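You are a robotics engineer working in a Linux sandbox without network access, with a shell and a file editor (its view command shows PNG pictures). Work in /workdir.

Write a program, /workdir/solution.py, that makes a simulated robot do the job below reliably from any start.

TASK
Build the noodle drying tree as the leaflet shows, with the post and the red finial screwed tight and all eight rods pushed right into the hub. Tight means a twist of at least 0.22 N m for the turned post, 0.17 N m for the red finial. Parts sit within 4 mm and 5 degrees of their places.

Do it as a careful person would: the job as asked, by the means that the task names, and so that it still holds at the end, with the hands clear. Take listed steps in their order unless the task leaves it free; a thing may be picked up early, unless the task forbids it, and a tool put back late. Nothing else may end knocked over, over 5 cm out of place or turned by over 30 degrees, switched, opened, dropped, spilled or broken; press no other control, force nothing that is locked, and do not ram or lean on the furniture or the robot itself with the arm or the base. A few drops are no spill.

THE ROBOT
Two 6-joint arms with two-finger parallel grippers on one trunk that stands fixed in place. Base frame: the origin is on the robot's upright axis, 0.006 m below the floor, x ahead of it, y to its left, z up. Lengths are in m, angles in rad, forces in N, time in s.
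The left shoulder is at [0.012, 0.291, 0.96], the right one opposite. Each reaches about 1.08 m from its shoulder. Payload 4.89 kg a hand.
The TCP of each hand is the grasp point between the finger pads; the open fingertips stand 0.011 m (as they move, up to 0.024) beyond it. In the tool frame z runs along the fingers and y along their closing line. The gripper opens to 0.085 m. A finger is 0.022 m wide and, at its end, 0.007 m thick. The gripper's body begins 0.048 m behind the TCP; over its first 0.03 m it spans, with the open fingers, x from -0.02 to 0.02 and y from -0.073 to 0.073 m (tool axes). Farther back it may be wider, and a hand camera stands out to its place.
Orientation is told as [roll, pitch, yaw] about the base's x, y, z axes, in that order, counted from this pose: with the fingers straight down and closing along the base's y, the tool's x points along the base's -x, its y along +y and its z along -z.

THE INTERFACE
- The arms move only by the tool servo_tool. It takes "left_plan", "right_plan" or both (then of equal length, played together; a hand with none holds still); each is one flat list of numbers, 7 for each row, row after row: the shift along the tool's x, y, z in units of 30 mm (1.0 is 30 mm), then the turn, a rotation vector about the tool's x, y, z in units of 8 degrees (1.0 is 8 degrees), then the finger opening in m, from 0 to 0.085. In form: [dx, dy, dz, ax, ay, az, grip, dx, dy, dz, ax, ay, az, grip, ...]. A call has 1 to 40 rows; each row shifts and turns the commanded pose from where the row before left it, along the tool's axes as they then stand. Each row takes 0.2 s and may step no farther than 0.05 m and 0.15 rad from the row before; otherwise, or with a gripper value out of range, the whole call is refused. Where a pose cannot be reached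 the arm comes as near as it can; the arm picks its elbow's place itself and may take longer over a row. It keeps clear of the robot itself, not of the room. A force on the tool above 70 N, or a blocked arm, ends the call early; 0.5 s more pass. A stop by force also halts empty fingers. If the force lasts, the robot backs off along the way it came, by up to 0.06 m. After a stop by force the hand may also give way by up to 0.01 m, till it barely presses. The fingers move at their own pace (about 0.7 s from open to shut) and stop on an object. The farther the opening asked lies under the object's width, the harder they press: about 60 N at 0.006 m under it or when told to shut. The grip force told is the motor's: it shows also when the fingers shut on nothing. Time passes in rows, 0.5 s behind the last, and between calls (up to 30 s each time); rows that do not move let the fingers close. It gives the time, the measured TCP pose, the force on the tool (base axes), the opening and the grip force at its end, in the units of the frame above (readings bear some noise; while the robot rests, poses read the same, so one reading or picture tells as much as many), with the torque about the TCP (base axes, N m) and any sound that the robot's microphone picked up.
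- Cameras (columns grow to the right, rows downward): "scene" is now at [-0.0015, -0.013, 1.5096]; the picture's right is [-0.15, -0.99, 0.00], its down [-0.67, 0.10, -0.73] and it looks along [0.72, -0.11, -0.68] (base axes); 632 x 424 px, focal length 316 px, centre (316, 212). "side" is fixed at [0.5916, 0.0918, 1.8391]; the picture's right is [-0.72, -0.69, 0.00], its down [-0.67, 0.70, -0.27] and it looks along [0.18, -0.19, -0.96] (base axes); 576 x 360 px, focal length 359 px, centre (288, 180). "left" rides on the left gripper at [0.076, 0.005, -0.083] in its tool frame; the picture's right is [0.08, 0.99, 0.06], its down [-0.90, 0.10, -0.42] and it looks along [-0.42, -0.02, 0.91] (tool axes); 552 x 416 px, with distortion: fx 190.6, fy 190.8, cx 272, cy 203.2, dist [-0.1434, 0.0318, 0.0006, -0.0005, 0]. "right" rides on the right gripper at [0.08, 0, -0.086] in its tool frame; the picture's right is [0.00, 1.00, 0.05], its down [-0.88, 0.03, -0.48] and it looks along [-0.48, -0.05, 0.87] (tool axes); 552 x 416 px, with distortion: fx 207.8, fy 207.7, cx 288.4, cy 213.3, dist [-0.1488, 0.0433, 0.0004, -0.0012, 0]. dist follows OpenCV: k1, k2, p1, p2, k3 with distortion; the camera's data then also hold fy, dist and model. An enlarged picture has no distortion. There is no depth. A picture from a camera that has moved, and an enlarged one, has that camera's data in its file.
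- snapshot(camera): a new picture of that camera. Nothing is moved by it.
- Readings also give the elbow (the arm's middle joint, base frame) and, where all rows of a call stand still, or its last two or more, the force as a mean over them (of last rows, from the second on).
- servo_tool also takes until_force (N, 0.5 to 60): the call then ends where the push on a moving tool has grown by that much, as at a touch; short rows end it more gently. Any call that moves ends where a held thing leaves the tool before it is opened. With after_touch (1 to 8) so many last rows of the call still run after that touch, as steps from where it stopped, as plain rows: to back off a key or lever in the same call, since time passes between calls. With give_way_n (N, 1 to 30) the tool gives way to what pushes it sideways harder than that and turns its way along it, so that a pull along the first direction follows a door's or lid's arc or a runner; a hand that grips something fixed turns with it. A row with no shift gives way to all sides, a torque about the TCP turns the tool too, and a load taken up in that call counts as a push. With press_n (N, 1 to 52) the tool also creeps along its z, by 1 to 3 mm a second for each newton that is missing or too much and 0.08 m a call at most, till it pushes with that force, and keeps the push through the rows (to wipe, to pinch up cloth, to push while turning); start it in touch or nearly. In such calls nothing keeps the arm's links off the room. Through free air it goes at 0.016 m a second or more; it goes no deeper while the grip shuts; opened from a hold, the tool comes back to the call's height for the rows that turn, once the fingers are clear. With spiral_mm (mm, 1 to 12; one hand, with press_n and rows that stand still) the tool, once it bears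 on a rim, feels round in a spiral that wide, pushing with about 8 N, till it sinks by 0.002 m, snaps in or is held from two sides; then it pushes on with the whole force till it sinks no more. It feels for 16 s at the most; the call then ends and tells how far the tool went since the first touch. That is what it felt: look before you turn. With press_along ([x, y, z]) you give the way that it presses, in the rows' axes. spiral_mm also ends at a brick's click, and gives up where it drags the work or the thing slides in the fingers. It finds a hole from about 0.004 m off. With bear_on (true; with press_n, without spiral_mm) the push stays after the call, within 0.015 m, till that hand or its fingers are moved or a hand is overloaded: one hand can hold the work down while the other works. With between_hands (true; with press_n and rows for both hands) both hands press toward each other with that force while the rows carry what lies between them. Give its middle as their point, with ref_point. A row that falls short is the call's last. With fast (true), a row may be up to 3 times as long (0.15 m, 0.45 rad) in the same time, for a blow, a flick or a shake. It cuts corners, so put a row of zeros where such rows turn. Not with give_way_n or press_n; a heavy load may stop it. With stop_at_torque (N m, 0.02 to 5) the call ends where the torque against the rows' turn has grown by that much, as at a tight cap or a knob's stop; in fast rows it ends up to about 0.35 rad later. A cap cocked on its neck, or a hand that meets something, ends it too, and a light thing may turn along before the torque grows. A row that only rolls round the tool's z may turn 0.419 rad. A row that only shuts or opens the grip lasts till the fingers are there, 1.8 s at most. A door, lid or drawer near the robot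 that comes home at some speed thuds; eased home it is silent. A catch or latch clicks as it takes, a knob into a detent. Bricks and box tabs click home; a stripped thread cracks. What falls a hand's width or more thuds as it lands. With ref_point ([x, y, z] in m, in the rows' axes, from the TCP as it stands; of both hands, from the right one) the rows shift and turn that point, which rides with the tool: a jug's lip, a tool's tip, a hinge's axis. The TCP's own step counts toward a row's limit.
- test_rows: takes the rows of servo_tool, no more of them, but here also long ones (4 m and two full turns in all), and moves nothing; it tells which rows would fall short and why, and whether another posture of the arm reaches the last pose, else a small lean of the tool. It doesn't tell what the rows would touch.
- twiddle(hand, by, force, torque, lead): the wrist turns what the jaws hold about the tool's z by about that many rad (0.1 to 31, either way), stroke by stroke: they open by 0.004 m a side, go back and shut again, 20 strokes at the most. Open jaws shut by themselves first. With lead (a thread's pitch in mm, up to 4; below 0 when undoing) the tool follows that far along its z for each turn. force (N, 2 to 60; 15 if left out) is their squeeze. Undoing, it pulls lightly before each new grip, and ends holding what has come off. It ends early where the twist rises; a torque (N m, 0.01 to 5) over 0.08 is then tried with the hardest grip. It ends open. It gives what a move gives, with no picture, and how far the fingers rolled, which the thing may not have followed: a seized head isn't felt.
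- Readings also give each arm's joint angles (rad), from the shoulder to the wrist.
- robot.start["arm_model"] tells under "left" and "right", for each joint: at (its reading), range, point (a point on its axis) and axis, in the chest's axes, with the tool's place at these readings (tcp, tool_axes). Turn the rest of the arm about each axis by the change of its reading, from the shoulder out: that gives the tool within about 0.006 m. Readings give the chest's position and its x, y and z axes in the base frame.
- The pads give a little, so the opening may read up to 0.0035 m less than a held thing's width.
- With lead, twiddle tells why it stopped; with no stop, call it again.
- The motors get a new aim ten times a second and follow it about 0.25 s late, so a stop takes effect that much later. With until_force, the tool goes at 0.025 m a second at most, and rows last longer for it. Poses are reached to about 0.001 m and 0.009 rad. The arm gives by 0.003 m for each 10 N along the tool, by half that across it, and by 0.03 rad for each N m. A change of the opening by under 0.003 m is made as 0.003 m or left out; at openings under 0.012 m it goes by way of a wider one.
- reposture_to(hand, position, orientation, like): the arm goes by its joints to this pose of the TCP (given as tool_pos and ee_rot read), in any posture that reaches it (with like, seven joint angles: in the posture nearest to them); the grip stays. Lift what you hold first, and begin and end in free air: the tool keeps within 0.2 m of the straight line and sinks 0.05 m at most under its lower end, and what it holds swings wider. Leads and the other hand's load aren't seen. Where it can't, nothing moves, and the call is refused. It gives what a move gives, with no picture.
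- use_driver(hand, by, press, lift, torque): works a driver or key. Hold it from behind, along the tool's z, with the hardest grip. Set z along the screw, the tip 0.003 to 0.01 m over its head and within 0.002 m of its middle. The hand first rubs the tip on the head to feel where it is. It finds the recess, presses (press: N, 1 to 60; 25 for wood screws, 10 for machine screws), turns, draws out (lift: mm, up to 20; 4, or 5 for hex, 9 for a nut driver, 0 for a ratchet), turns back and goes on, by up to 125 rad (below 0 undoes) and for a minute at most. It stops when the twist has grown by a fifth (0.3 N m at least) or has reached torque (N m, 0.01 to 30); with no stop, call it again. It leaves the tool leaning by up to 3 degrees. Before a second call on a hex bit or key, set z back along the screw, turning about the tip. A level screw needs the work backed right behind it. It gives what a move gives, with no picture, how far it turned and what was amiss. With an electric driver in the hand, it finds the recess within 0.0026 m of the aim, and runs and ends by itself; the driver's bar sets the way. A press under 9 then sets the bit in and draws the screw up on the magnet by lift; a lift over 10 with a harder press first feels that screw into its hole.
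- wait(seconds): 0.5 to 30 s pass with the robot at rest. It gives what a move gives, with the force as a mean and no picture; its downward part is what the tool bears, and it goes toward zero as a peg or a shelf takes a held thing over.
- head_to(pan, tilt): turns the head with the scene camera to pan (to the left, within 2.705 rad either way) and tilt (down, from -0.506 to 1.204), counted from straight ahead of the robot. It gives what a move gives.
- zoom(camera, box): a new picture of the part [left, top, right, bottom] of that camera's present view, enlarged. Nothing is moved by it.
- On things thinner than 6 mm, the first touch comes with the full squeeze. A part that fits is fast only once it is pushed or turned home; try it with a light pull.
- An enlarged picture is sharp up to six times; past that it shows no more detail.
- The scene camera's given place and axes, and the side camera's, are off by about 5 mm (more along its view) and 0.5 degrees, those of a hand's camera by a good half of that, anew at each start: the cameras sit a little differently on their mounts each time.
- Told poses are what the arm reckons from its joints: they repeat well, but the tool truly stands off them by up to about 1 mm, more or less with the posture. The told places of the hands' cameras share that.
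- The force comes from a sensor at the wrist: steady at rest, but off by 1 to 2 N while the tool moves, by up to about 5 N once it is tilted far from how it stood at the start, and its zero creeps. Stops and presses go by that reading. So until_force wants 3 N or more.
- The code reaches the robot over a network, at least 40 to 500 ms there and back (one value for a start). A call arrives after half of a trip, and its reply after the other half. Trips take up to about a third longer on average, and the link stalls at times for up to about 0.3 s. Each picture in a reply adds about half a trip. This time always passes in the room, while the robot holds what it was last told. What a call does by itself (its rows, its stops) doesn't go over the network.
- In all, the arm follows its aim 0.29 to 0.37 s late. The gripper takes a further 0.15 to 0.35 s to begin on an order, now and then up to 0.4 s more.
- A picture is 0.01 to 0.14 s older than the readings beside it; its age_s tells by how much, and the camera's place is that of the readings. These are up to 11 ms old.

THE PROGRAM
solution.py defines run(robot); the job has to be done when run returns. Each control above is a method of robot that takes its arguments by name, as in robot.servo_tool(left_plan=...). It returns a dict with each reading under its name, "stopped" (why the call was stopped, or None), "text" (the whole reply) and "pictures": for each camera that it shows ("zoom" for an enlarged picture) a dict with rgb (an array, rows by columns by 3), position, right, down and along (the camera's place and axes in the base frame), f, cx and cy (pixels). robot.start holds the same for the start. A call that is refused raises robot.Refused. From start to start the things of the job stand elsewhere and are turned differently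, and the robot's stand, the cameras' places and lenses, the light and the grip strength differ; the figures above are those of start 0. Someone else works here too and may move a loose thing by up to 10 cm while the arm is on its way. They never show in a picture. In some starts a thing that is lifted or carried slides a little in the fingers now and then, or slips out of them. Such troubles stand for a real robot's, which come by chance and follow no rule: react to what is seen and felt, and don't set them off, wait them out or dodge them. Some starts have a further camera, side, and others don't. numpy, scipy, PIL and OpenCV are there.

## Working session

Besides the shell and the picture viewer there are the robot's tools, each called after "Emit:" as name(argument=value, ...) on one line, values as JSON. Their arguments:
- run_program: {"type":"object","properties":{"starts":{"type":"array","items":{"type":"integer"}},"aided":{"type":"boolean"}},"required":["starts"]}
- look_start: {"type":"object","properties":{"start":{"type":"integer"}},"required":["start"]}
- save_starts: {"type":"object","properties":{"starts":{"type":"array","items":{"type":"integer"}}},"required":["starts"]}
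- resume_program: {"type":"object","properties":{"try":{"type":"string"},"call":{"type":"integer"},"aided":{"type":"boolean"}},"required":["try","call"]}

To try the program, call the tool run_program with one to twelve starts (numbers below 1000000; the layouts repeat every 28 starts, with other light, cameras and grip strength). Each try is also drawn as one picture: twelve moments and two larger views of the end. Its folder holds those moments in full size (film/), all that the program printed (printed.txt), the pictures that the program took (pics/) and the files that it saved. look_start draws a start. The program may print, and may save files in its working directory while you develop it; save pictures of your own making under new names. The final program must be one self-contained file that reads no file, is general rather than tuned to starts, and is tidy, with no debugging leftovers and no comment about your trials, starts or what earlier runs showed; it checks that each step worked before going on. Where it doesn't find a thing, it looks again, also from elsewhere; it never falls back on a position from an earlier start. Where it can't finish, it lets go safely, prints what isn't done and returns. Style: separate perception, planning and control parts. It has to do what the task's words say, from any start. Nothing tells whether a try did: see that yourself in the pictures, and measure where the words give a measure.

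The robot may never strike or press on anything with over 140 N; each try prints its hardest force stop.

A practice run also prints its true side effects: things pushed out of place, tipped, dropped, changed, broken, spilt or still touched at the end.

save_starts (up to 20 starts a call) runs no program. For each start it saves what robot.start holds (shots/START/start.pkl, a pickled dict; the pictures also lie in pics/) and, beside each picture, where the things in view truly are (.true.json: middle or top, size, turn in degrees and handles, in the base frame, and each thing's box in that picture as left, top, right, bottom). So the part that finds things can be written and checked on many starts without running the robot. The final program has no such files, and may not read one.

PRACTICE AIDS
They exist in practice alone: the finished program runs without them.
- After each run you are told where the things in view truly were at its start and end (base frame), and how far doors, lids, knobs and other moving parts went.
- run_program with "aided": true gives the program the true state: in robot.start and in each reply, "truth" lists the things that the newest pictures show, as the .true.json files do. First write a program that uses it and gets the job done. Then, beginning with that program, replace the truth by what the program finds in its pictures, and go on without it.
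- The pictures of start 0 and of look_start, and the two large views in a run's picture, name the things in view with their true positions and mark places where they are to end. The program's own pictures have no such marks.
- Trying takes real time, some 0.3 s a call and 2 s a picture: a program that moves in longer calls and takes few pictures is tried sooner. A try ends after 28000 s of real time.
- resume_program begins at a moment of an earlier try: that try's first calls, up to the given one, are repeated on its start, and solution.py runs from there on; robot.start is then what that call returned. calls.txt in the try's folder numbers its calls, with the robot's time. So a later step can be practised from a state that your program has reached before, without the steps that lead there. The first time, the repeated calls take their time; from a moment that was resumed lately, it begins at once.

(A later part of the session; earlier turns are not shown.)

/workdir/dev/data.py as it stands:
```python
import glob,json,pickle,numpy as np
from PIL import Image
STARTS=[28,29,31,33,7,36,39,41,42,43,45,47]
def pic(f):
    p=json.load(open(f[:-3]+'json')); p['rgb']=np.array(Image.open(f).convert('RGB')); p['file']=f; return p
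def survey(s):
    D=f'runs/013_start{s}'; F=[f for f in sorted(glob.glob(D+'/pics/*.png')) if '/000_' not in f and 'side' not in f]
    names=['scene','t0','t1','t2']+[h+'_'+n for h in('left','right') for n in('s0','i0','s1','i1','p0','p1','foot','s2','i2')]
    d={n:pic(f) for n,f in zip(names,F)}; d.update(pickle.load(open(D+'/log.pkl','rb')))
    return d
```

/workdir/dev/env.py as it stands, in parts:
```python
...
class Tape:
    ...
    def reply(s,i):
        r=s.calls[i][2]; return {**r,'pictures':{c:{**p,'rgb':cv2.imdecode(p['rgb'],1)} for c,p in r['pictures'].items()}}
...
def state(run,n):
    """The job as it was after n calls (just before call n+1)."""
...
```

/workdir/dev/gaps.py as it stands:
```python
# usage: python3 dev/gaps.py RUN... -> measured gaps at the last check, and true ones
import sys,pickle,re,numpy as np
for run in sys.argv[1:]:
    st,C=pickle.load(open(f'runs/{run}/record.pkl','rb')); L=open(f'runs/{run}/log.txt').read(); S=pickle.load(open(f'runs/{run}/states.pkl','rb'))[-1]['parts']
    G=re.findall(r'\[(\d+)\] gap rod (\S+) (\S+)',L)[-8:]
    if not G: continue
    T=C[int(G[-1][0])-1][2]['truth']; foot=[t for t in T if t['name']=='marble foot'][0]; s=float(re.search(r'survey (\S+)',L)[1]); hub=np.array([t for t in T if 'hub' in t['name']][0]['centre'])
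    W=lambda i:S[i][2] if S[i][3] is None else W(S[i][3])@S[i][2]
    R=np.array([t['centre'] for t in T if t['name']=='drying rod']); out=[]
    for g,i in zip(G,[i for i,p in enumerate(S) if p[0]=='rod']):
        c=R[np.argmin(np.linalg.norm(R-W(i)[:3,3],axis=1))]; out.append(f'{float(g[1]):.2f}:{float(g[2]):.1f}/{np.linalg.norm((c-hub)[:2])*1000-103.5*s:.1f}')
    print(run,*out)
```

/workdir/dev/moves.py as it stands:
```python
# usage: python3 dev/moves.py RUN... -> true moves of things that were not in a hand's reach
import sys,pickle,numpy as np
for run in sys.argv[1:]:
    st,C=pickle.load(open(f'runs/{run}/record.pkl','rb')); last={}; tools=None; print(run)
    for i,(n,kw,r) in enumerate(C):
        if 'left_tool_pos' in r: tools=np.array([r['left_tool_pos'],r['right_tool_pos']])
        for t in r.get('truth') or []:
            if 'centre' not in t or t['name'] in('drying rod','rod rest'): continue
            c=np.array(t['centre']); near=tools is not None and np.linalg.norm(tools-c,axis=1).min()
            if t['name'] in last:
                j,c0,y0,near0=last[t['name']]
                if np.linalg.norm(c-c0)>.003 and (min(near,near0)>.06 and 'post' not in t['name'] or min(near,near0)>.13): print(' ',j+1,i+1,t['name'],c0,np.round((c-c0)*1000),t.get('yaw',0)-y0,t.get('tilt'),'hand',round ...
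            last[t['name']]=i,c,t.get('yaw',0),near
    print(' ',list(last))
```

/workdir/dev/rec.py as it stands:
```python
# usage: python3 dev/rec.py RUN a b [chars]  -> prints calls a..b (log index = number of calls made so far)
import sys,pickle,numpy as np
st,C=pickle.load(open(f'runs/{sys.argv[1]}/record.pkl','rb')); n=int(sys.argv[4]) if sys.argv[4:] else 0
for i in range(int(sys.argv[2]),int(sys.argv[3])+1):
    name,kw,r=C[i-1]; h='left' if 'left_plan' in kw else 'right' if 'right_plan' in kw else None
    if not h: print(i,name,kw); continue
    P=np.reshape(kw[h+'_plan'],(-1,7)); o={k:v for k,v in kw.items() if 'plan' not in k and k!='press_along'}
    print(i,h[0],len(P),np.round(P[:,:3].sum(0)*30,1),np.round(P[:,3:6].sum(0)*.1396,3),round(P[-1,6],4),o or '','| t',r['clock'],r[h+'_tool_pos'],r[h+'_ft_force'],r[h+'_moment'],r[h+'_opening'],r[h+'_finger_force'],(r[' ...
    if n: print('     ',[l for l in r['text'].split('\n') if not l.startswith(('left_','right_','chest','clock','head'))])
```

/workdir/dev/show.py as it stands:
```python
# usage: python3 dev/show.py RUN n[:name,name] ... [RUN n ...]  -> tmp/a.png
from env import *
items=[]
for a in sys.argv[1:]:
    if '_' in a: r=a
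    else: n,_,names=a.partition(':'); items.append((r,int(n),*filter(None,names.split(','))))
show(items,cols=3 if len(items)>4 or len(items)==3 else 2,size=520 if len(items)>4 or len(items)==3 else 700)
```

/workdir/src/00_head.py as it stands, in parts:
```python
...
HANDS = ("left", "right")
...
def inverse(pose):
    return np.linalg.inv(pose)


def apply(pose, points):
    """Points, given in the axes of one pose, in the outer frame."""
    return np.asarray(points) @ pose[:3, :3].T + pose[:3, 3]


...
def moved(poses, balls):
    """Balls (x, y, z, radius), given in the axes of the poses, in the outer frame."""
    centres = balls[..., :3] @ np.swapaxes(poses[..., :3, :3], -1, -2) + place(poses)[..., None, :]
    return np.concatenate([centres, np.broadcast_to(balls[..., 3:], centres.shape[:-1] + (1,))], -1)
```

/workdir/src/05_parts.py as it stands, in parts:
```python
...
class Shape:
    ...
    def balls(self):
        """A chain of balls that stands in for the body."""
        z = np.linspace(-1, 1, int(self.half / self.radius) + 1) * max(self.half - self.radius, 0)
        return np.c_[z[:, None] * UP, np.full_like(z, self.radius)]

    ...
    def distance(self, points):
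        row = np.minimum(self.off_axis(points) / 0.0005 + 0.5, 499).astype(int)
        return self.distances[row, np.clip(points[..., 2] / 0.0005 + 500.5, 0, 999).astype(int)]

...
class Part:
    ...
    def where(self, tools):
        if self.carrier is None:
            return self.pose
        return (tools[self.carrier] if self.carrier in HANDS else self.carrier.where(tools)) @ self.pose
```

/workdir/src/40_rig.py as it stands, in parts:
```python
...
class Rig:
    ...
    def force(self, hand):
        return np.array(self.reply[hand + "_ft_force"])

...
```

```bash
cd /workdir; cp -r src tmp/src_019; for s in 2 4 29 36 39 47; do grep survey runs/019_start$s/log.txt | cut -c1-20; grep -h "tight, gap\|twists" runs/019_start$s/log.txt | sed 's/0\././g' | cut -c1-230; done; python3 dev/gaps.py 019_start{29,36,39,45,47,7,2,4}
```

```text
[43] survey 0.9324 0
[129]   twists [.   .13 .14 .16 .15 .17 .15 .17 .15 .15 .16 .21 .21 .18 .23 .28 .32 .33 .33 .34 .37] drift -.02003
[131] tight, gap left .1822
[244]   twists [.   .09 .08 .07 .06 .07 .12 .14 .15 .14 .12 .16 .14 .14 .12 .11 .18 .15 .18 .12 .14 .32 .33 .29 .22 .23 .37] drift -.009713
[246] tight, gap left .001734
[57] survey 0.9357 0
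[129]   twists [.   .14 .14 .14 .14 .16 .16 .16 .15 .15 .16 .29 .52] drift -.0004271
[131] tight, gap left 0
[233]   twists [.   .14 .15 .14 .14 .15 .15 .19 .19 .19 .2  .15 .19 .18 .36] drift -.01996
[235] tight, gap left .0962
[43] survey 0.9745 0
[132]   twists [.   .14 .15 .18 .18 .17 .18 .2  .2  .21 .22 .21 .23 .21 .22 .2  .21 .38] drift -.0002518
[134] tight, gap left 0
[239]   twists [.   .12 .12 .14 .15 .16 .16 .14 .13 .13 .12 .14 .53] drift .01008
[241] tight, gap left .05055
[45] survey 1.053 0.
[175]   twists [.   .17 .19 .18 .18 .18 .19 .16 .17 .18 .17 .45] drift -.03481
[177] tight, gap left 0
[365]   twists [.   .1  .11 .11 .12 .1  .11 .12 .12 .19 .73] drift -.03041
[367] tight, gap left .581
[49] survey 1.012 0.
[161]   twists [.   .11 .11 .12 .15 .14 .19 .16 .19 .19 .22 .17 .23 .21 .24 .23 .26 .26 .26 .3  .3  .3  .28 .28 .3  .27 .29 .27 .27 .28 .29 .34 .51] drift .00934
[163] tight, gap left 0
[341]   twists [.   .14 .13 .15 .15 .15 .16 .16 .17 .18 .22 .2  .2  .19 .21 .19 .2  .2  .7 ] drift -.0305
[343] tight, gap left .4473
[43] survey 1.07 0.7
[117]   twists [.   .15 .17 .18 .2  .21 .23 .25 .25 .24 .27 .29 .29 .3  .31 .31 .32 .33 .34 .34] drift .009824
[119] tight, gap left 0
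[255]   twists [.   .17 .18 .19 .21 .21 .24 .23 .24 .25 .26 .27 .27 .27 .3  .28 .28 .3  .3  .3  .31 .31 .31 .3  .31 .31 .31 .32 .31 .34 .35] drift 1.37e-05
[257] tight, gap left 1.073
019_start29 0.95:0.7/1.3 0.82:0.0/0.3 0.98:1.6/1.1 0.98:-1.2/1.2 0.99:1.1/0.2 1.00:0.6/1.3 1.00:-0.2/1.1 0.89:0.3/0.5
019_start36 0.99:0.3/0.8 1.00:0.6/1.4 0.99:1.1/0.7 0.99:-1.6/0.1 0.86:1.2/1.1 0.99:0.5/0.1 0.99:0.8/1.2 0.90:0.6/-0.1
019_start39 0.99:0.6/0.9 0.98:0.6/1.6 1.00:1.0/0.1 0.97:0.7/0.5 0.96:1.2/0.3 0.91:0.8/1.5 0.99:1.1/1.3 0.98:0.6/0.8
019_start45 0.94:0.6/1.1 1.00:0.3/-0.1 0.99:0.4/0.6 0.97:0.3/-0.1 0.99:0.2/1.3 1.00:-0.4/1.2 0.98:0.4/1.3 1.00:-0.5/1.1
019_start47 0.96:0.6/0.6 0.82:0.2/1.1 0.91:0.4/1.3 0.95:-1.5/1.1 0.98:2.2/2.1 0.80:-0.0/0.6 0.85:1.2/1.1 0.98:1.3/1.4
019_start7 0.93:-2.3/0.8 0.99:1.8/0.7 1.00:-0.1/1.1 1.00:1.4/0.9 0.84:-0.5/0.8 0.83:-0.1/0.3 0.98:0.5/0.7 0.97:2.0/0.4
019_start2 0.99:-1.7/0.8 1.00:-0.1/0.7 0.92:-10.8/-0.1 0.97:0.5/0.7 0.83:1.5/1.6 0.97:-0.2/0.9 0.85:-0.2/0.7 0.97:1.6/0.7
019_start4 0.99:-0.3/1.7 1.00:-0.5/1.2 0.98:0.2/0.8 0.84:-1.4/0.0 0.98:1.0/0.4 1.00:0.2/1.2 1.00:0.1/1.0 1.00:0.5/1.0
```

```bash
cd /workdir && for s in 29 36 39 45 47 7 2 4; do echo "== $s lean: $(grep -c lean runs/019_start$s/log.txt) turns: $(grep -c 'hub turned' runs/019_start$s/log.txt)"; grep -h "TROUBLE\|route\|OUT OF" runs/019_start$s/log.txt | cut -c1-90; done
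```

```text
== 29 lean: 1 turns: 0
== 36 lean: 4 turns: 1
[0] route left (0 4 1) [108.9   0.4]
[1] route right (0 8 1) [125.9   0. ]
[4] route left (0 6 1) [ 0.  10.1]
[9] route left (0 3 1) [9.4 0.8]
[188] route right (0 3 5 1) [0. 0. 3.]
[490] TROUBLE the tree is not where it was
[500] TROUBLE the tree is not where it was
[510] TROUBLE the tree is not where it was
[535] TROUBLE the rod did not go in
[539] TROUBLE the tree is not where it was
[549] TROUBLE the tree is not where it was
[549] route right (0 10 1) [ 0.  14.4]
[608] TROUBLE the rod has moved
== 39 lean: 7 turns: 1
[0] route left (0 4 6 1) [202.7   0.8   0. ]
[1] route right (0 2 6 1) [259.    0.3   0. ]
[21] route right (0 3 1) [ 0.1 17.3]
[24] route right (0 2 1) [14.   1.5]
[49] route right (0 8 1) [0. 4.]
[51] TROUBLE the post is not where it was
[51] route right (0 9 1) [4. 0.]
[57] route left (0 9 3 1) [ 0.   6.  19.2]
[64] route left (0 7 1) [12.6  0. ]
[89] route right (0 3 4 6 1) [ 0.9  0.9  0.  19.8]
[173] route right (0 5 1) [0. 2.]
[403] TROUBLE the rod has moved
[477] TROUBLE the rod has moved
[480] TROUBLE the rod has moved
[517] route right (0 7 3 1) [ 0.   0.  30.5]
[518] TROUBLE the right hand was stopped on its way: stopped in row 8 (right hand): the fo
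[521] route right (0 7 3 1) [ 0.   0.  33.2]
[522] TROUBLE the right hand was stopped on its way: stopped in row 8 (right hand): the fo
[532] route right (0 7 3 1) [ 0.   0.  35.3]
[533] TROUBLE the right hand was stopped on its way: stopped in row 8 (right hand): the fo
[536] route right (0 3 1) [ 0.2 24.2]
[537] TROUBLE the right hand was stopped on its way: stopped in row 5 (right hand): the fo
[537] route right (0 2 1) [2.1 0. ]
[540] route right (0 3 1) [ 0.2 24.8]
[541] TROUBLE the right hand was stopped on its way: stopped in row 4 (right hand): the fo
[551] route right (0 7 3 1) [ 0.   0.1 36.2]
[552] TROUBLE the right hand was stopped on its way: stopped in row 8 (right hand): the fo
[552] route right (0 8 7 1) [2.2 0.2 0.2]
== 45 lean: 0 turns: 0
[0] route left (0 4 8 1) [257.4   1.7   0. ]
[1] route right (0 4 1) [13.1  0. ]
[131] route left (0 5 1) [0.  2.2]
[141] route left (0 9 5 1) [0.  4.  0.9]
== 47 lean: 5 turns: 0
[0] route left (0 4 1) [16.9  0. ]
[1] route right (0 9 1) [259.   0.]
[21] route right (0 2 1) [0.6 2.1]
[128] TROUBLE the hub is not seen in the right hand
[149] route right (0 5 1) [0.  3.7]
== 7 lean: 1 turns: 0
[0] route left (0 6 1) [259.   0.]
[1] route right (0 6 1) [259.   0.]
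[161] route left (0 9 5 1) [ 0.  14.2  6. ]
[162] TROUBLE the left hand was stopped on its way: stopped in row 15 (left hand): the for
[162] route left (0 4 1) [ 0.  19.5]
[167] TROUBLE the fingers met something beside the finial
[167] route left (0 4 8 1) [ 2.7 17.9  0. ]
[402] route left (0 8 5 1) [2.3 0.  0. ]
== 2 lean: 0 turns: 0
[4] route left (0 6 1) [0.  8.2]
[9] route left (0 2 1) [7.6 0.6]
== 4 lean: 1 turns: 0
[0] route left (0 6 1) [259.   0.]
```

```bash
cd /workdir && cat > dev/sounds.py <<'E'
# usage: python3 dev/sounds.py RUN... -> unusual lines of the replies (sounds, slips, force stops)
import sys,pickle
for run in sys.argv[1:]:
    st,C=pickle.load(open(f'runs/{run}/record.pkl','rb'))
    for i,(n,kw,r) in enumerate(C):
        if n in('zoom','snapshot'): continue
        for l in r['text'].split('\n'):
            if l and not l.startswith(('left_','right_','chest','clock','head','left joints','right joints')) and "row's line" not in l and 'torque' not in l: print(run,i+1,l[:150])
E
python3 dev/sounds.py 019_start{29,36,39,45,47,7,2,4} | head -30; lg(){ awk -F'[][]' -v a=$2 -v b=$3 '$2>=a && $2<=b' runs/$1/log.txt | cut -c1-${4:-150}; }; lg 019_start47 119 152; echo; lg 019_start7 155 175; python3 dev/moves.py 019_start7 019_start39 019_start47 | cut -c1-200
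```

```text
019_start45 158 the left tool went since the first touch: [0.0003, -0.0002, -0.0001]
019_start47 126 stopped in row 5 (right hand): the held thing left the tool; the commanded pose is now the measured one
[119] tight, gap left 0
[119] ===== putting the hub on the post 360.4
[120] take hub right cost 3.175 at [-0.005  0.     0.03 ] [ 0.383  0.    -0.924] tool [ 0.375  0.083 -0.924]
[122] lying hub 0.895 [1.7 0.5 0. ]
[124] reach right [1.7 0.5 0. ] [ 0.388 -0.19  -0.077] None
[125] closed 0.0005683 70.4 [-0.4  1.3  1. ]
[127] held hub 0.2453 [4.4 0.6 2.9] [-0.005 -0.051  0.002]
[128] held hub 0.9379 [12.8 -0.2 42.2] [ 0.001  0.001 -0.003]
[128] TROUBLE the hub is not seen in the right hand
[134] inspect [1. 1.] [0.817 0.103 0.752]
[134] gap post 0.9508 -0.2133 1
[139] found again? hub [ 0.957 -0.063  0.76 ] [-0.001 -0.004  1.   ] 0.9304
[139] take hub right cost 3.168 at [-0.005  0.     0.03 ] [ 0.383  0.    -0.924] tool [ 0.374  0.089 -0.923]
[141] lying hub 0.905 [ 0.603 -0.095  0.01 ]
[143] reach right [ 0.608 -0.102  0.01 ] [-0.135 -0.372 -0.093] None
[144] closed 0.0005683 70.2 [0.1 1.1 0. ]
[146] held hub 0.9371 [-0.431  0.039  0.1  ] [-0.     0.009 -0.   ]
[146] mounting cost 1.162 [ 0.32   0.224 -0.921]
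[148] tree [1.   0.93] [0.706 0.574 0.817]
[149] held hub 0.958 [ 1.7 -0.2  1.9] [ 0.002 -0.025 -0.001]
[149] route right (0 5 1) [0.  3.7]
[152] joint [0.965 0.88  0.938 0.99 ] [-0.139  0.216 -0.144] [ 0.246  0.013 -0.336] [ 0.008 -0.006 -0.   ]

[156] push [ 0.466  0.47  -0.313] [-5.1  0.1  0.5] True
[157] push [ 0.466  0.47  -0.313] [-5.6  0.   0.8] True
[160] ===== screwing the finial on 417.4
[161] take finial left cost 1.642 at [-0.002  0.001  0.011] [ 0.235 -0.109 -0.966] tool [ 0.234 -0.109 -0.966]
[161] route left (0 9 5 1) [ 0.  14.2  6. ]
[162] TROUBLE the left hand was stopped on its way: stopped in row 15 (left hand): the force on the tool changed by as much as was asked; the commande
[162] take finial left cost 1.642 at [-0.002  0.001  0.011] [ 0.235 -0.109 -0.966] tool [ 0.234 -0.109 -0.966]
[162] route left (0 4 1) [ 0.  19.5]
[164] lying finial 1 [ 0.159  0.234 -0.001]
[166] reach left [ 0.16   0.235 -0.001] [-0.2  0.1 -4.2] stopped in row 8 (left hand): the force on the tool changed by as much as was asked; the comm
[167] TROUBLE the fingers met something beside the finial
[167] route left (0 4 8 1) [ 2.7 17.9  0. ]
[174] inspect [1.    0.979 0.941 0.759] [0.735 0.191 0.747]
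[174] gap post 0.9644 -0.03128 1
[174] gap hub 0.9396 -0.008476 1
[174] take finial right cost 1.908 at [-0.004 -0.003  0.015] [ 0.293  0.246 -0.924] tool [ 0.293  0.246 -0.924]
019_start7
  ['marble foot', 'eight-sided hub', 'turned post', 'red finial', 'chick peas tin', 'durum flour crock', 'post block', 'leaflet', 'oak follower']
019_start39
  49 50 turned post [ 1.05  -0.083  0.765] [16. 88.  0.] 86.0 91 hand 0.8 0.15
  ['marble foot', 'eight-sided hub', 'turned post', 'red finial', 'tonic water can', 'post block', 'leaflet', 'chilli sauce bottle', 'durum flour crock']
019_start47
  ['marble foot', 'eight-sided hub', 'turned post', 'red finial', 'post block', 'leaflet', 'long life milk carton']
```

```bash
cd /workdir && cat > dev/lg <<'E'
#!/bin/bash
awk -F'[][]' -v a=$2 -v b=$3 '$2>=a && $2<=b' /workdir/runs/$1/log.txt | cut -c1-${4:-150}
E
chmod +x dev/lg; cat > dev/near.py <<'E'
# usage: python3 dev/near.py RUN n... -> after call n: nearest believed things to each arm's balls (mm)
import sys; sys.path.insert(0,'dev')
from env import *
for n in map(int,sys.argv[2:]):
    j=state(sys.argv[1],n); b=j.bench
    for h in HANDS:
        B=j.rig.balls(h); B=np.concatenate([B]+[moved(b.where(p),p.shape.balls) for p in b.parts if p.carrier==h]); out=[('table',b.table.distance(B[:,:3])-B[:,3])]
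        out+=[(p.shape.name+str(i),p.shape.distance(apply(inverse(b.where(p)),B[:,:3]))-B[:,3]) for i,p in enumerate(b.parts) if p.carrier!=h]
        out=[f'{k} {d.min()*1000:.0f} ball{d.argmin()}{np.round(apply(inverse(j.rig.tools[h]),B[d.argmin(),:3])*1000)}' for k,d in sorted(out,key=lambda o:o[1].min())[:4] if d.min()<.03]
        if out: print(n,h,'F',j.rig.force(h),'M',j.rig.reply[h+'_moment'],*out,sep=' | ')
E
python3 dev/near.py 019_start7 162 163 165 166; python3 dev/rec.py 019_start7 162 167 | cut -c1-200; dev/lg 019_start39 505 560 110; python3 dev/near.py 019_start39 518 537
```

```text
162 | left | F | [ 0.5 -0.7  1.1] | M | [0.05, -0.02, -0.01] | hub2 4 ball11[  0.  55. -39.]
163 | left | F | [0.3 0.9 0.4] | M | [-0.08, -0.01, -0.01] | hub2 23 ball33[   0.    0. -150.] | foot0 28 ball2[ 7. 40. 11.]
165 | left | F | [0.3 0.8 0.2] | M | [-0.06, -0.01, -0.03] | foot0 8 ball2[ 7. 28. 17.] | finial3 12 ball1[ 0. 28. 17.] | hub2 24 ball33[   0.    0. -150.]
166 | left | F | [ 0.7  0.7 -0.2] | M | [-0.08, 0.01, -0.03] | foot0 2 ball7[ 6. 30. -0.] | finial3 5 ball14[  0. -28.  17.] | table 8 ball2[ 6. 28. 17.] | hub2 18 ball44[ 117.  120. -247.]
162 l 20 [-246.7 -228.6  446.7] [ 0.058 -0.262  0.429] 0.0726 {'until_force': 9} | t 445.7 [0.711, 0.0807, 0.9139] [0.5, -0.7, 1.1] [0.05, -0.02, -0.01] 0.0727 0.1 stopped in row 15 (left h
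163 l 8 [  3.   -4.6 109.7] [ 0. -0. -0.] 0.0726 {'until_force': 9} | t 456.0 [0.7319, 0.0678, 0.8065] [0.3, 0.9, 0.4] [-0.08, -0.01, -0.01] 0.0727 0.1 
164 snapshot {'camera': 'left'}
165 l 4 [-0.   0.3 20. ] [0.001 0.    0.002] 0.0486  | t 458.2 [0.7366, 0.0658, 0.7869] [0.3, 0.8, 0.2] [-0.06, -0.01, -0.03] 0.049 0.0 
166 l 8 [-0.   0.  29.9] [0.    0.    0.001] 0.0486 {'until_force': 7} | t 460.9 [0.7429, 0.0631, 0.7623] [0.7, 0.7, -0.2] [-0.08, 0.01, -0.03] 0.049 0.0 stopped in row 8 (left ha
167 l 3 [ -0.    0.  -30.9] [0. 0. 0.] 0.0486  | t 462.5 [0.7353, 0.0668, 0.7926] [0.5, 0.8, -0.3] [-0.07, 0.01, -0.02] 0.049 0.1 
[506] ===== pushing rod 7 in 1249
[506] rod costs [3.9]
[507] take rod right cost 3.903 at [-0.016  0.006  0.025] [ 0.814 -0.296 -0.5  ] tool [ 0.564  0.145 -0.813]
[509] lying rod 1 [ 0.5  1.3 -0. ]
[511] reach right [0.5 1.4 0. ] [-0.065 -0.197  0.193] None
[512] closed -0.0001441 54.3 [-0.7 -0.7  0.5]
[514] held rod 0.9717 [-0.516  0.54   0.282] [-0.001 -0.006  0.004]
[514] mounting cost 0.565 [ 0.603  0.127 -0.787]
[516] tree [nan nan 0.8] [-1.6 -0.2  0.2]
[517] held rod 0.948 [ 0.835 -0.337  0.041] [ 0.001  0.004 -0.001]
[517] route right (0 7 3 1) [ 0.   0.  30.5]
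[518] TROUBLE the right hand was stopped on its way: stopped in row 8 (right hand): the force on the tool chan
[518] mounting cost 0.5198 [ 0.605  0.131 -0.786]
[520] tree [nan nan 0.8] [ 0.173  0.594 -0.015]
[521] held rod 0.9182 [-0.321  0.333 -0.472] [-0.002  0.002 -0.   ]
[521] route right (0 7 3 1) [ 0.   0.  33.2]
[522] TROUBLE the right hand was stopped on its way: stopped in row 8 (right hand): the force on the tool chan
[529] inspect [0.995 0.988 0.974 0.947] [ 0.916 -0.233  0.761]
[529] gap post 0.996 -0.5941 1
[529] gap hub 0.9652 -0.1513 1
[529] gap finial 0.9152 -0.4489 1
[529] gap rod 0.9912 0.4936 -0.02078
[529] gap rod 0.7577 0.6816 -0.03184
[529] gap rod 0.9419 0.9571 -0.02494
[529] gap rod 0.9263 0.9959 -0.003626
[529] gap rod 0.8632 0.4903 -0.05059
[529] gap rod 0.9756 0.9948 -0.03276
[529] mounting cost 0.607 [ 0.606  0.136 -0.784]
[531] tree [nan nan 0.8] [-1.9  1.3  0.9]
[532] held rod 0.9248 [ 0.175 -0.074 -0.707] [0.001 0.001 0.   ]
[532] route right (0 7 3 1) [ 0.   0.  35.3]
[533] TROUBLE the right hand was stopped on its way: stopped in row 8 (right hand): the force on the tool chan
[533] mounting cost 0.5954 [ 0.657  0.088 -0.749]
[535] tree [0.9 nan 0.9] [-0.182  0.336 -0.171]
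[536] held rod 0.9415 [0.55  0.264 0.23 ] [-0.001  0.001  0.001]
[536] route right (0 3 1) [ 0.2 24.2]
[537] TROUBLE the right hand was stopped on its way: stopped in row 5 (right hand): the force on the tool chan
[537] mounting cost 0.4639 [ 0.658  0.087 -0.748]
[537] route right (0 2 1) [2.1 0. ]
[539] tree [0.9 nan 1. ] [ 0.032 -0.462  0.271]
[540] held rod 0.9191 [-0.59  -0.047 -0.158] [-0.    -0.001 -0.001]
[540] route right (0 3 1) [ 0.2 24.8]
[541] TROUBLE the right hand was stopped on its way: stopped in row 4 (right hand): the force on the tool chan
[548] inspect [0.995 0.995 0.975 0.982] [ 0.916 -0.232  0.762]
[548] gap post 0.9768 -0.5619 1
[548] gap hub 0.9784 -0.1141 1
[548] gap finial 0.8947 -0.3489 1
[548] gap rod 0.9895 0.6307 -0.02718
[548] gap rod 0.7717 0.489 -0.03124
[548] gap rod 0.8591 1.486 -0.02468
[548] gap rod 0.9281 0.8807 -0.002812
[548] gap rod 0.8601 0.4753 -0.04981
[548] gap rod 0.955 0.7535 -0.032
[548] mounting cost 0.4826 [ 0.656  0.091 -0.749]
[550] tree [0.8 nan 0.9] [-1.8  1.1  0.6]
[551] held rod 0.8428 [ 1.9 -0.2  1.3] [ 0.001  0.064 -0.   ]
[551] route right (0 7 3 1) [ 0.   0.1 36.2]
[552] TROUBLE the right hand was stopped on its way: stopped in row 8 (right hand): the force on the tool chan
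[552] route right (0 8 7 1) [2.2 0.2 0.2]
518 | right | F | [-0.5 -0.9  1.5] | M | [-0.01, 0.06, 0.0] | finial3 -4 ball31[  89.    3. -103.] | hub2 8 ball63[ 56.   0. -12.] | post1 17 ball31[  89.    3. -103.] | rod4 27 ball63[ 56.   0. -12.]
537 | right | F | [-1.3 -0.1 -0.8] | M | [0.15, -0.17, -0.1] | finial3 -6 ball31[  89.    3. -103.] | hub2 6 ball31[  89.    3. -103.] | post1 12 ball31[  89.    3. -103.] | rod4 24 ball12[ -0.  46. -68.]
```

```bash
cd /workdir && dev/lg 019_start36 480 560 110 | grep -v " gap "; dev/lg 019_start36 604 612; dev/lg 019_start39 400 406;  dev/lg 019_start39 474 484; python3 dev/show.py 019_start36 490 520 539 019_start39 403 477 480
```

```text
[481] lying rod 1 [ 1.6 -0.8 -0. ]
[483] reach right [ 1.6 -0.9 -0. ] [-0.512 -0.171 -0.642] None
[484] closed -0.0001338 63.3 [-1.2  1.8 -0.4]
[486] held rod 0.9501 [-0.017  0.194 -0.282] [-0.001  0.013  0.001]
[486] mounting cost 2.941 [ 0.537  0.374 -0.756]
[489] tree [0.5 nan 0.3] [-0.703 -0.471 -0.165]
[490] TROUBLE the tree is not where it was
[497] inspect [0.986 0.966 0.957 0.851] [0.864 0.052 0.75 ]
[497] mounting cost 2.687 [ 0.53   0.384 -0.756]
[499] tree [0.6 nan 0.3] [ 0.812 -1.214  0.018]
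[500] TROUBLE the tree is not where it was
[507] inspect [0.995 0.966 0.966 0.847] [0.864 0.052 0.75 ]
[507] mounting cost 2.698 [ 0.53   0.384 -0.756]
[509] tree [0.6 nan 0.3] [ 0.5 -1.4  0.2]
[510] TROUBLE the tree is not where it was
[517] inspect [0.995 0.98  0.966 0.848] [0.864 0.052 0.75 ]
[517] mounting cost 2.68 [ 0.53   0.384 -0.756]
[519] tree [0.6 nan 0.3] [ 0.8 -1.4  0.4]
[520] held rod 0.9433 [-0.296  0.047  0.075] [ 0.001 -0.006 -0.002]
[523] joint [0.9 1.  nan nan] [ 2.1  2.6 -2.3] [0. 0. 0.] [-0.008  0.002 -0.002]
[525] push [-0.9  0.1 26.7] [-0.8  0.6 -2.9] True
[526] push [-0.9 -0.  15.5] [-1.2  0.6 -4.2] True
[527] push [-0.9 -0.  15.1] [-1.3  0.1 -3.8] True
[528] lean -1.844 [-0.8  0.2 -3.3]
[531] push [-0.  -0.1 14.1] [-0.5  0.7 -3. ] True
[532] push [-0.1 -0.2 13.7] [-0.4  1.1 -2.4] True
[533] lean -2.547 [-0.115  0.029  0.1  ]
[535] TROUBLE the rod did not go in
[535] mounting cost 2.786 [ 0.591  0.298 -0.75 ]
[538] tree [0.5 nan 0.5] [-1.6  1.1  0.2]
[539] TROUBLE the tree is not where it was
[546] inspect [1.    0.973 0.966 0.838] [0.864 0.052 0.75 ]
[546] mounting cost 2.968 [ 0.581  0.316 -0.75 ]
[548] tree [0.6 nan 0.4] [-0.83  -0.55   0.496]
[549] TROUBLE the tree is not where it was
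[549] route right (0 10 1) [ 0.  14.4]
[605] ===== pushing rod 8 in 1489
[605] rod costs [19.8]
[605] turn costs [19.8 19.8  9.7 10.2  9.3  9.3]
[605] turn 2.356 left 0.1672
[608] tree [0.953 0.938 0.866] [-0.075  0.423  0.159]
[608] TROUBLE the rod has moved
[608] rod costs [20.2]
[608] turn costs [19.9 19.8 10.1  9.3 10.   9.3]
[608] turn -1.571 left 0.02302
[610] tree [0.931 0.951 0.879] [ 0.208  0.126 -0.116]
[612] reach left [ 0.916 -1.142 -0.116] [ 0.694 -0.657  0.653] None
[401] ===== pushing rod 4 in 1041
[401] rod costs [1.9 1.7]
[401] take rod right cost 1.743 at [-0.015  0.001 -0.013] [ 0.988 -0.086 -0.131] tool [ 0.154  0.024 -0.988]
[403] lying rod 1 [-19.1   7.7   0.2]
[403] TROUBLE the rod has moved
[403] rod costs [1.9 1.8]
[403] take rod right cost 1.808 at [-0.01 -0.   -0.  ] [1. 0. 0.] tool [ 0. -0. -1.]
[405] lying rod 1 [-0.113 -0.017 -0.005]
[475] ===== pushing rod 6 in 1170
[475] rod costs [3.  3.1]
[475] take rod right cost 2.97 at [-0.013  0.001  0.023] [ 0.863 -0.075 -0.5  ] tool [ 0.504 -0.067 -0.861]
[477] lying rod 0.8972 [11.3  2.8  0.5]
[477] TROUBLE the rod has moved
[477] rod costs [2.6 3.1]
[478] take rod left cost 2.605 at [-0.014  0.003  0.004] [ 0.951 -0.168 -0.259] tool [ 0.305  0.049 -0.951]
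[480] lying rod 0.8485 [-9.   3.1  0.1]
[480] TROUBLE the rod has movedTraceback (most recent call last):
  File "/workdir/dev/show.py", line 7, in <module>
    show(items,cols=3 if len(items)>4 or len(items)==3 else 2,size=520 if len(items)>4 or len(items)==3 else 700)
    ~~~~^^^^^^^^^^^^^^^^^^^^^^^^^^^^^^^^^^^^^^^^^^^^^^^^^^^^^^^^^^^^^^^^^^^^^^^^^^^^^^^^^^^^^^^^^^^^^^^^^^^^^^^^^
  File "/workdir/dev/env.py", line 63, in show
    v,j=shot(run,n); ims.append(draw(v,[p for p in j.bench.parts if not p.lost and (not names or p.shape.name in names) and v.frames(apply(p.where(v.tools),p.shape.mesh)).any()],crop,size))
        ~~~~^^^^^^^
  File "/workdir/dev/env.py", line 57, in shot
    v=View(list(r['pictures'].values())[0],j.rig.lenses[kw['camera']],j.rig.tools,np.concatenate([j.rig.balls(h) for h in HANDS]))
           ~~~~~~~~~~~~~~~~~~~~~~~~~~~~^^^
IndexError: list index out of range
```

View /workdir/tmp/a.png

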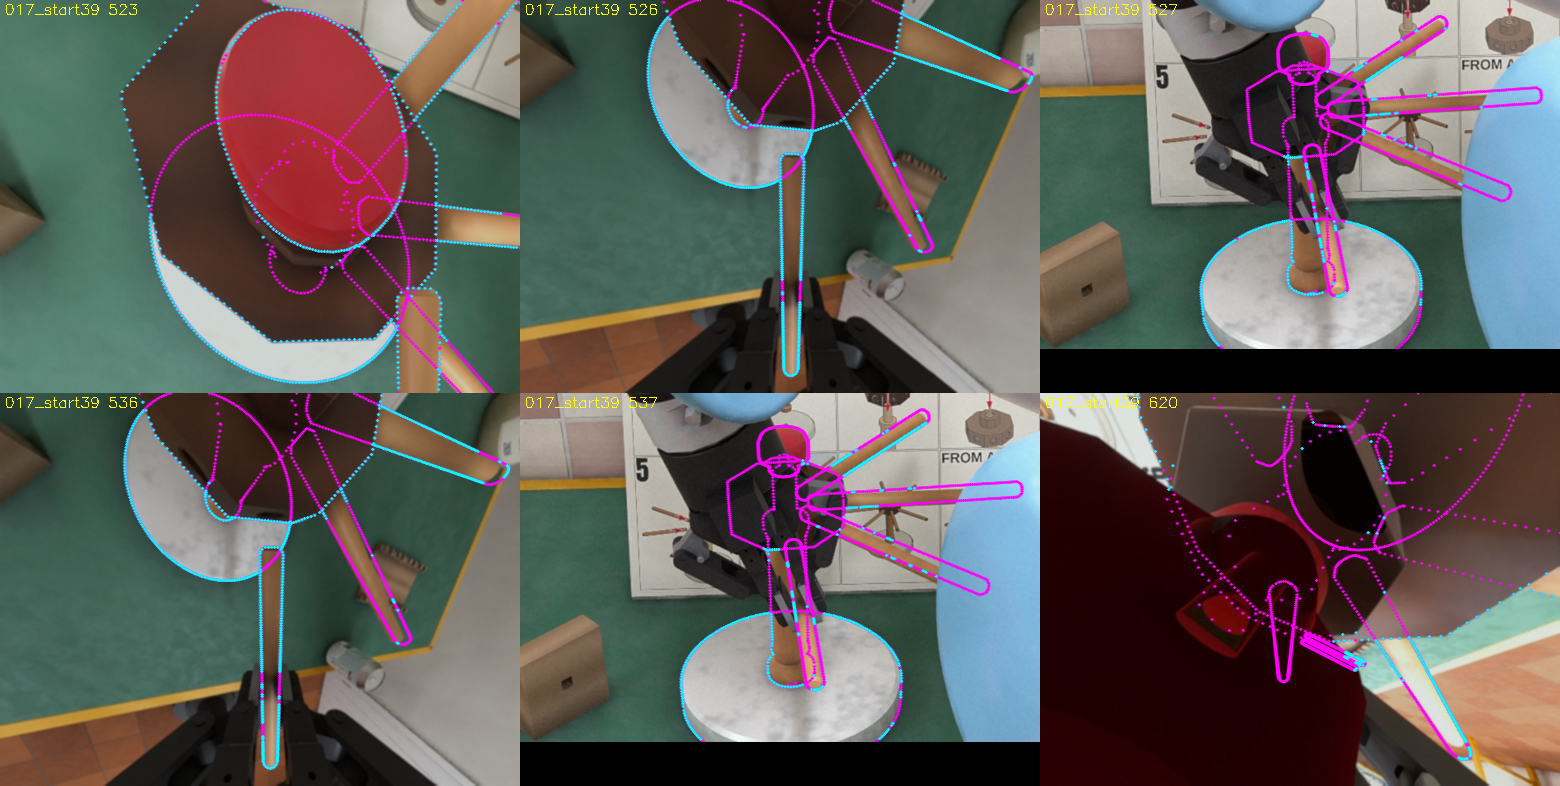

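```bash
cd /workdir && python3 dev/show.py 019_start36 489 522 523 019_start39 403 477 480
```

```text
(no output)
```

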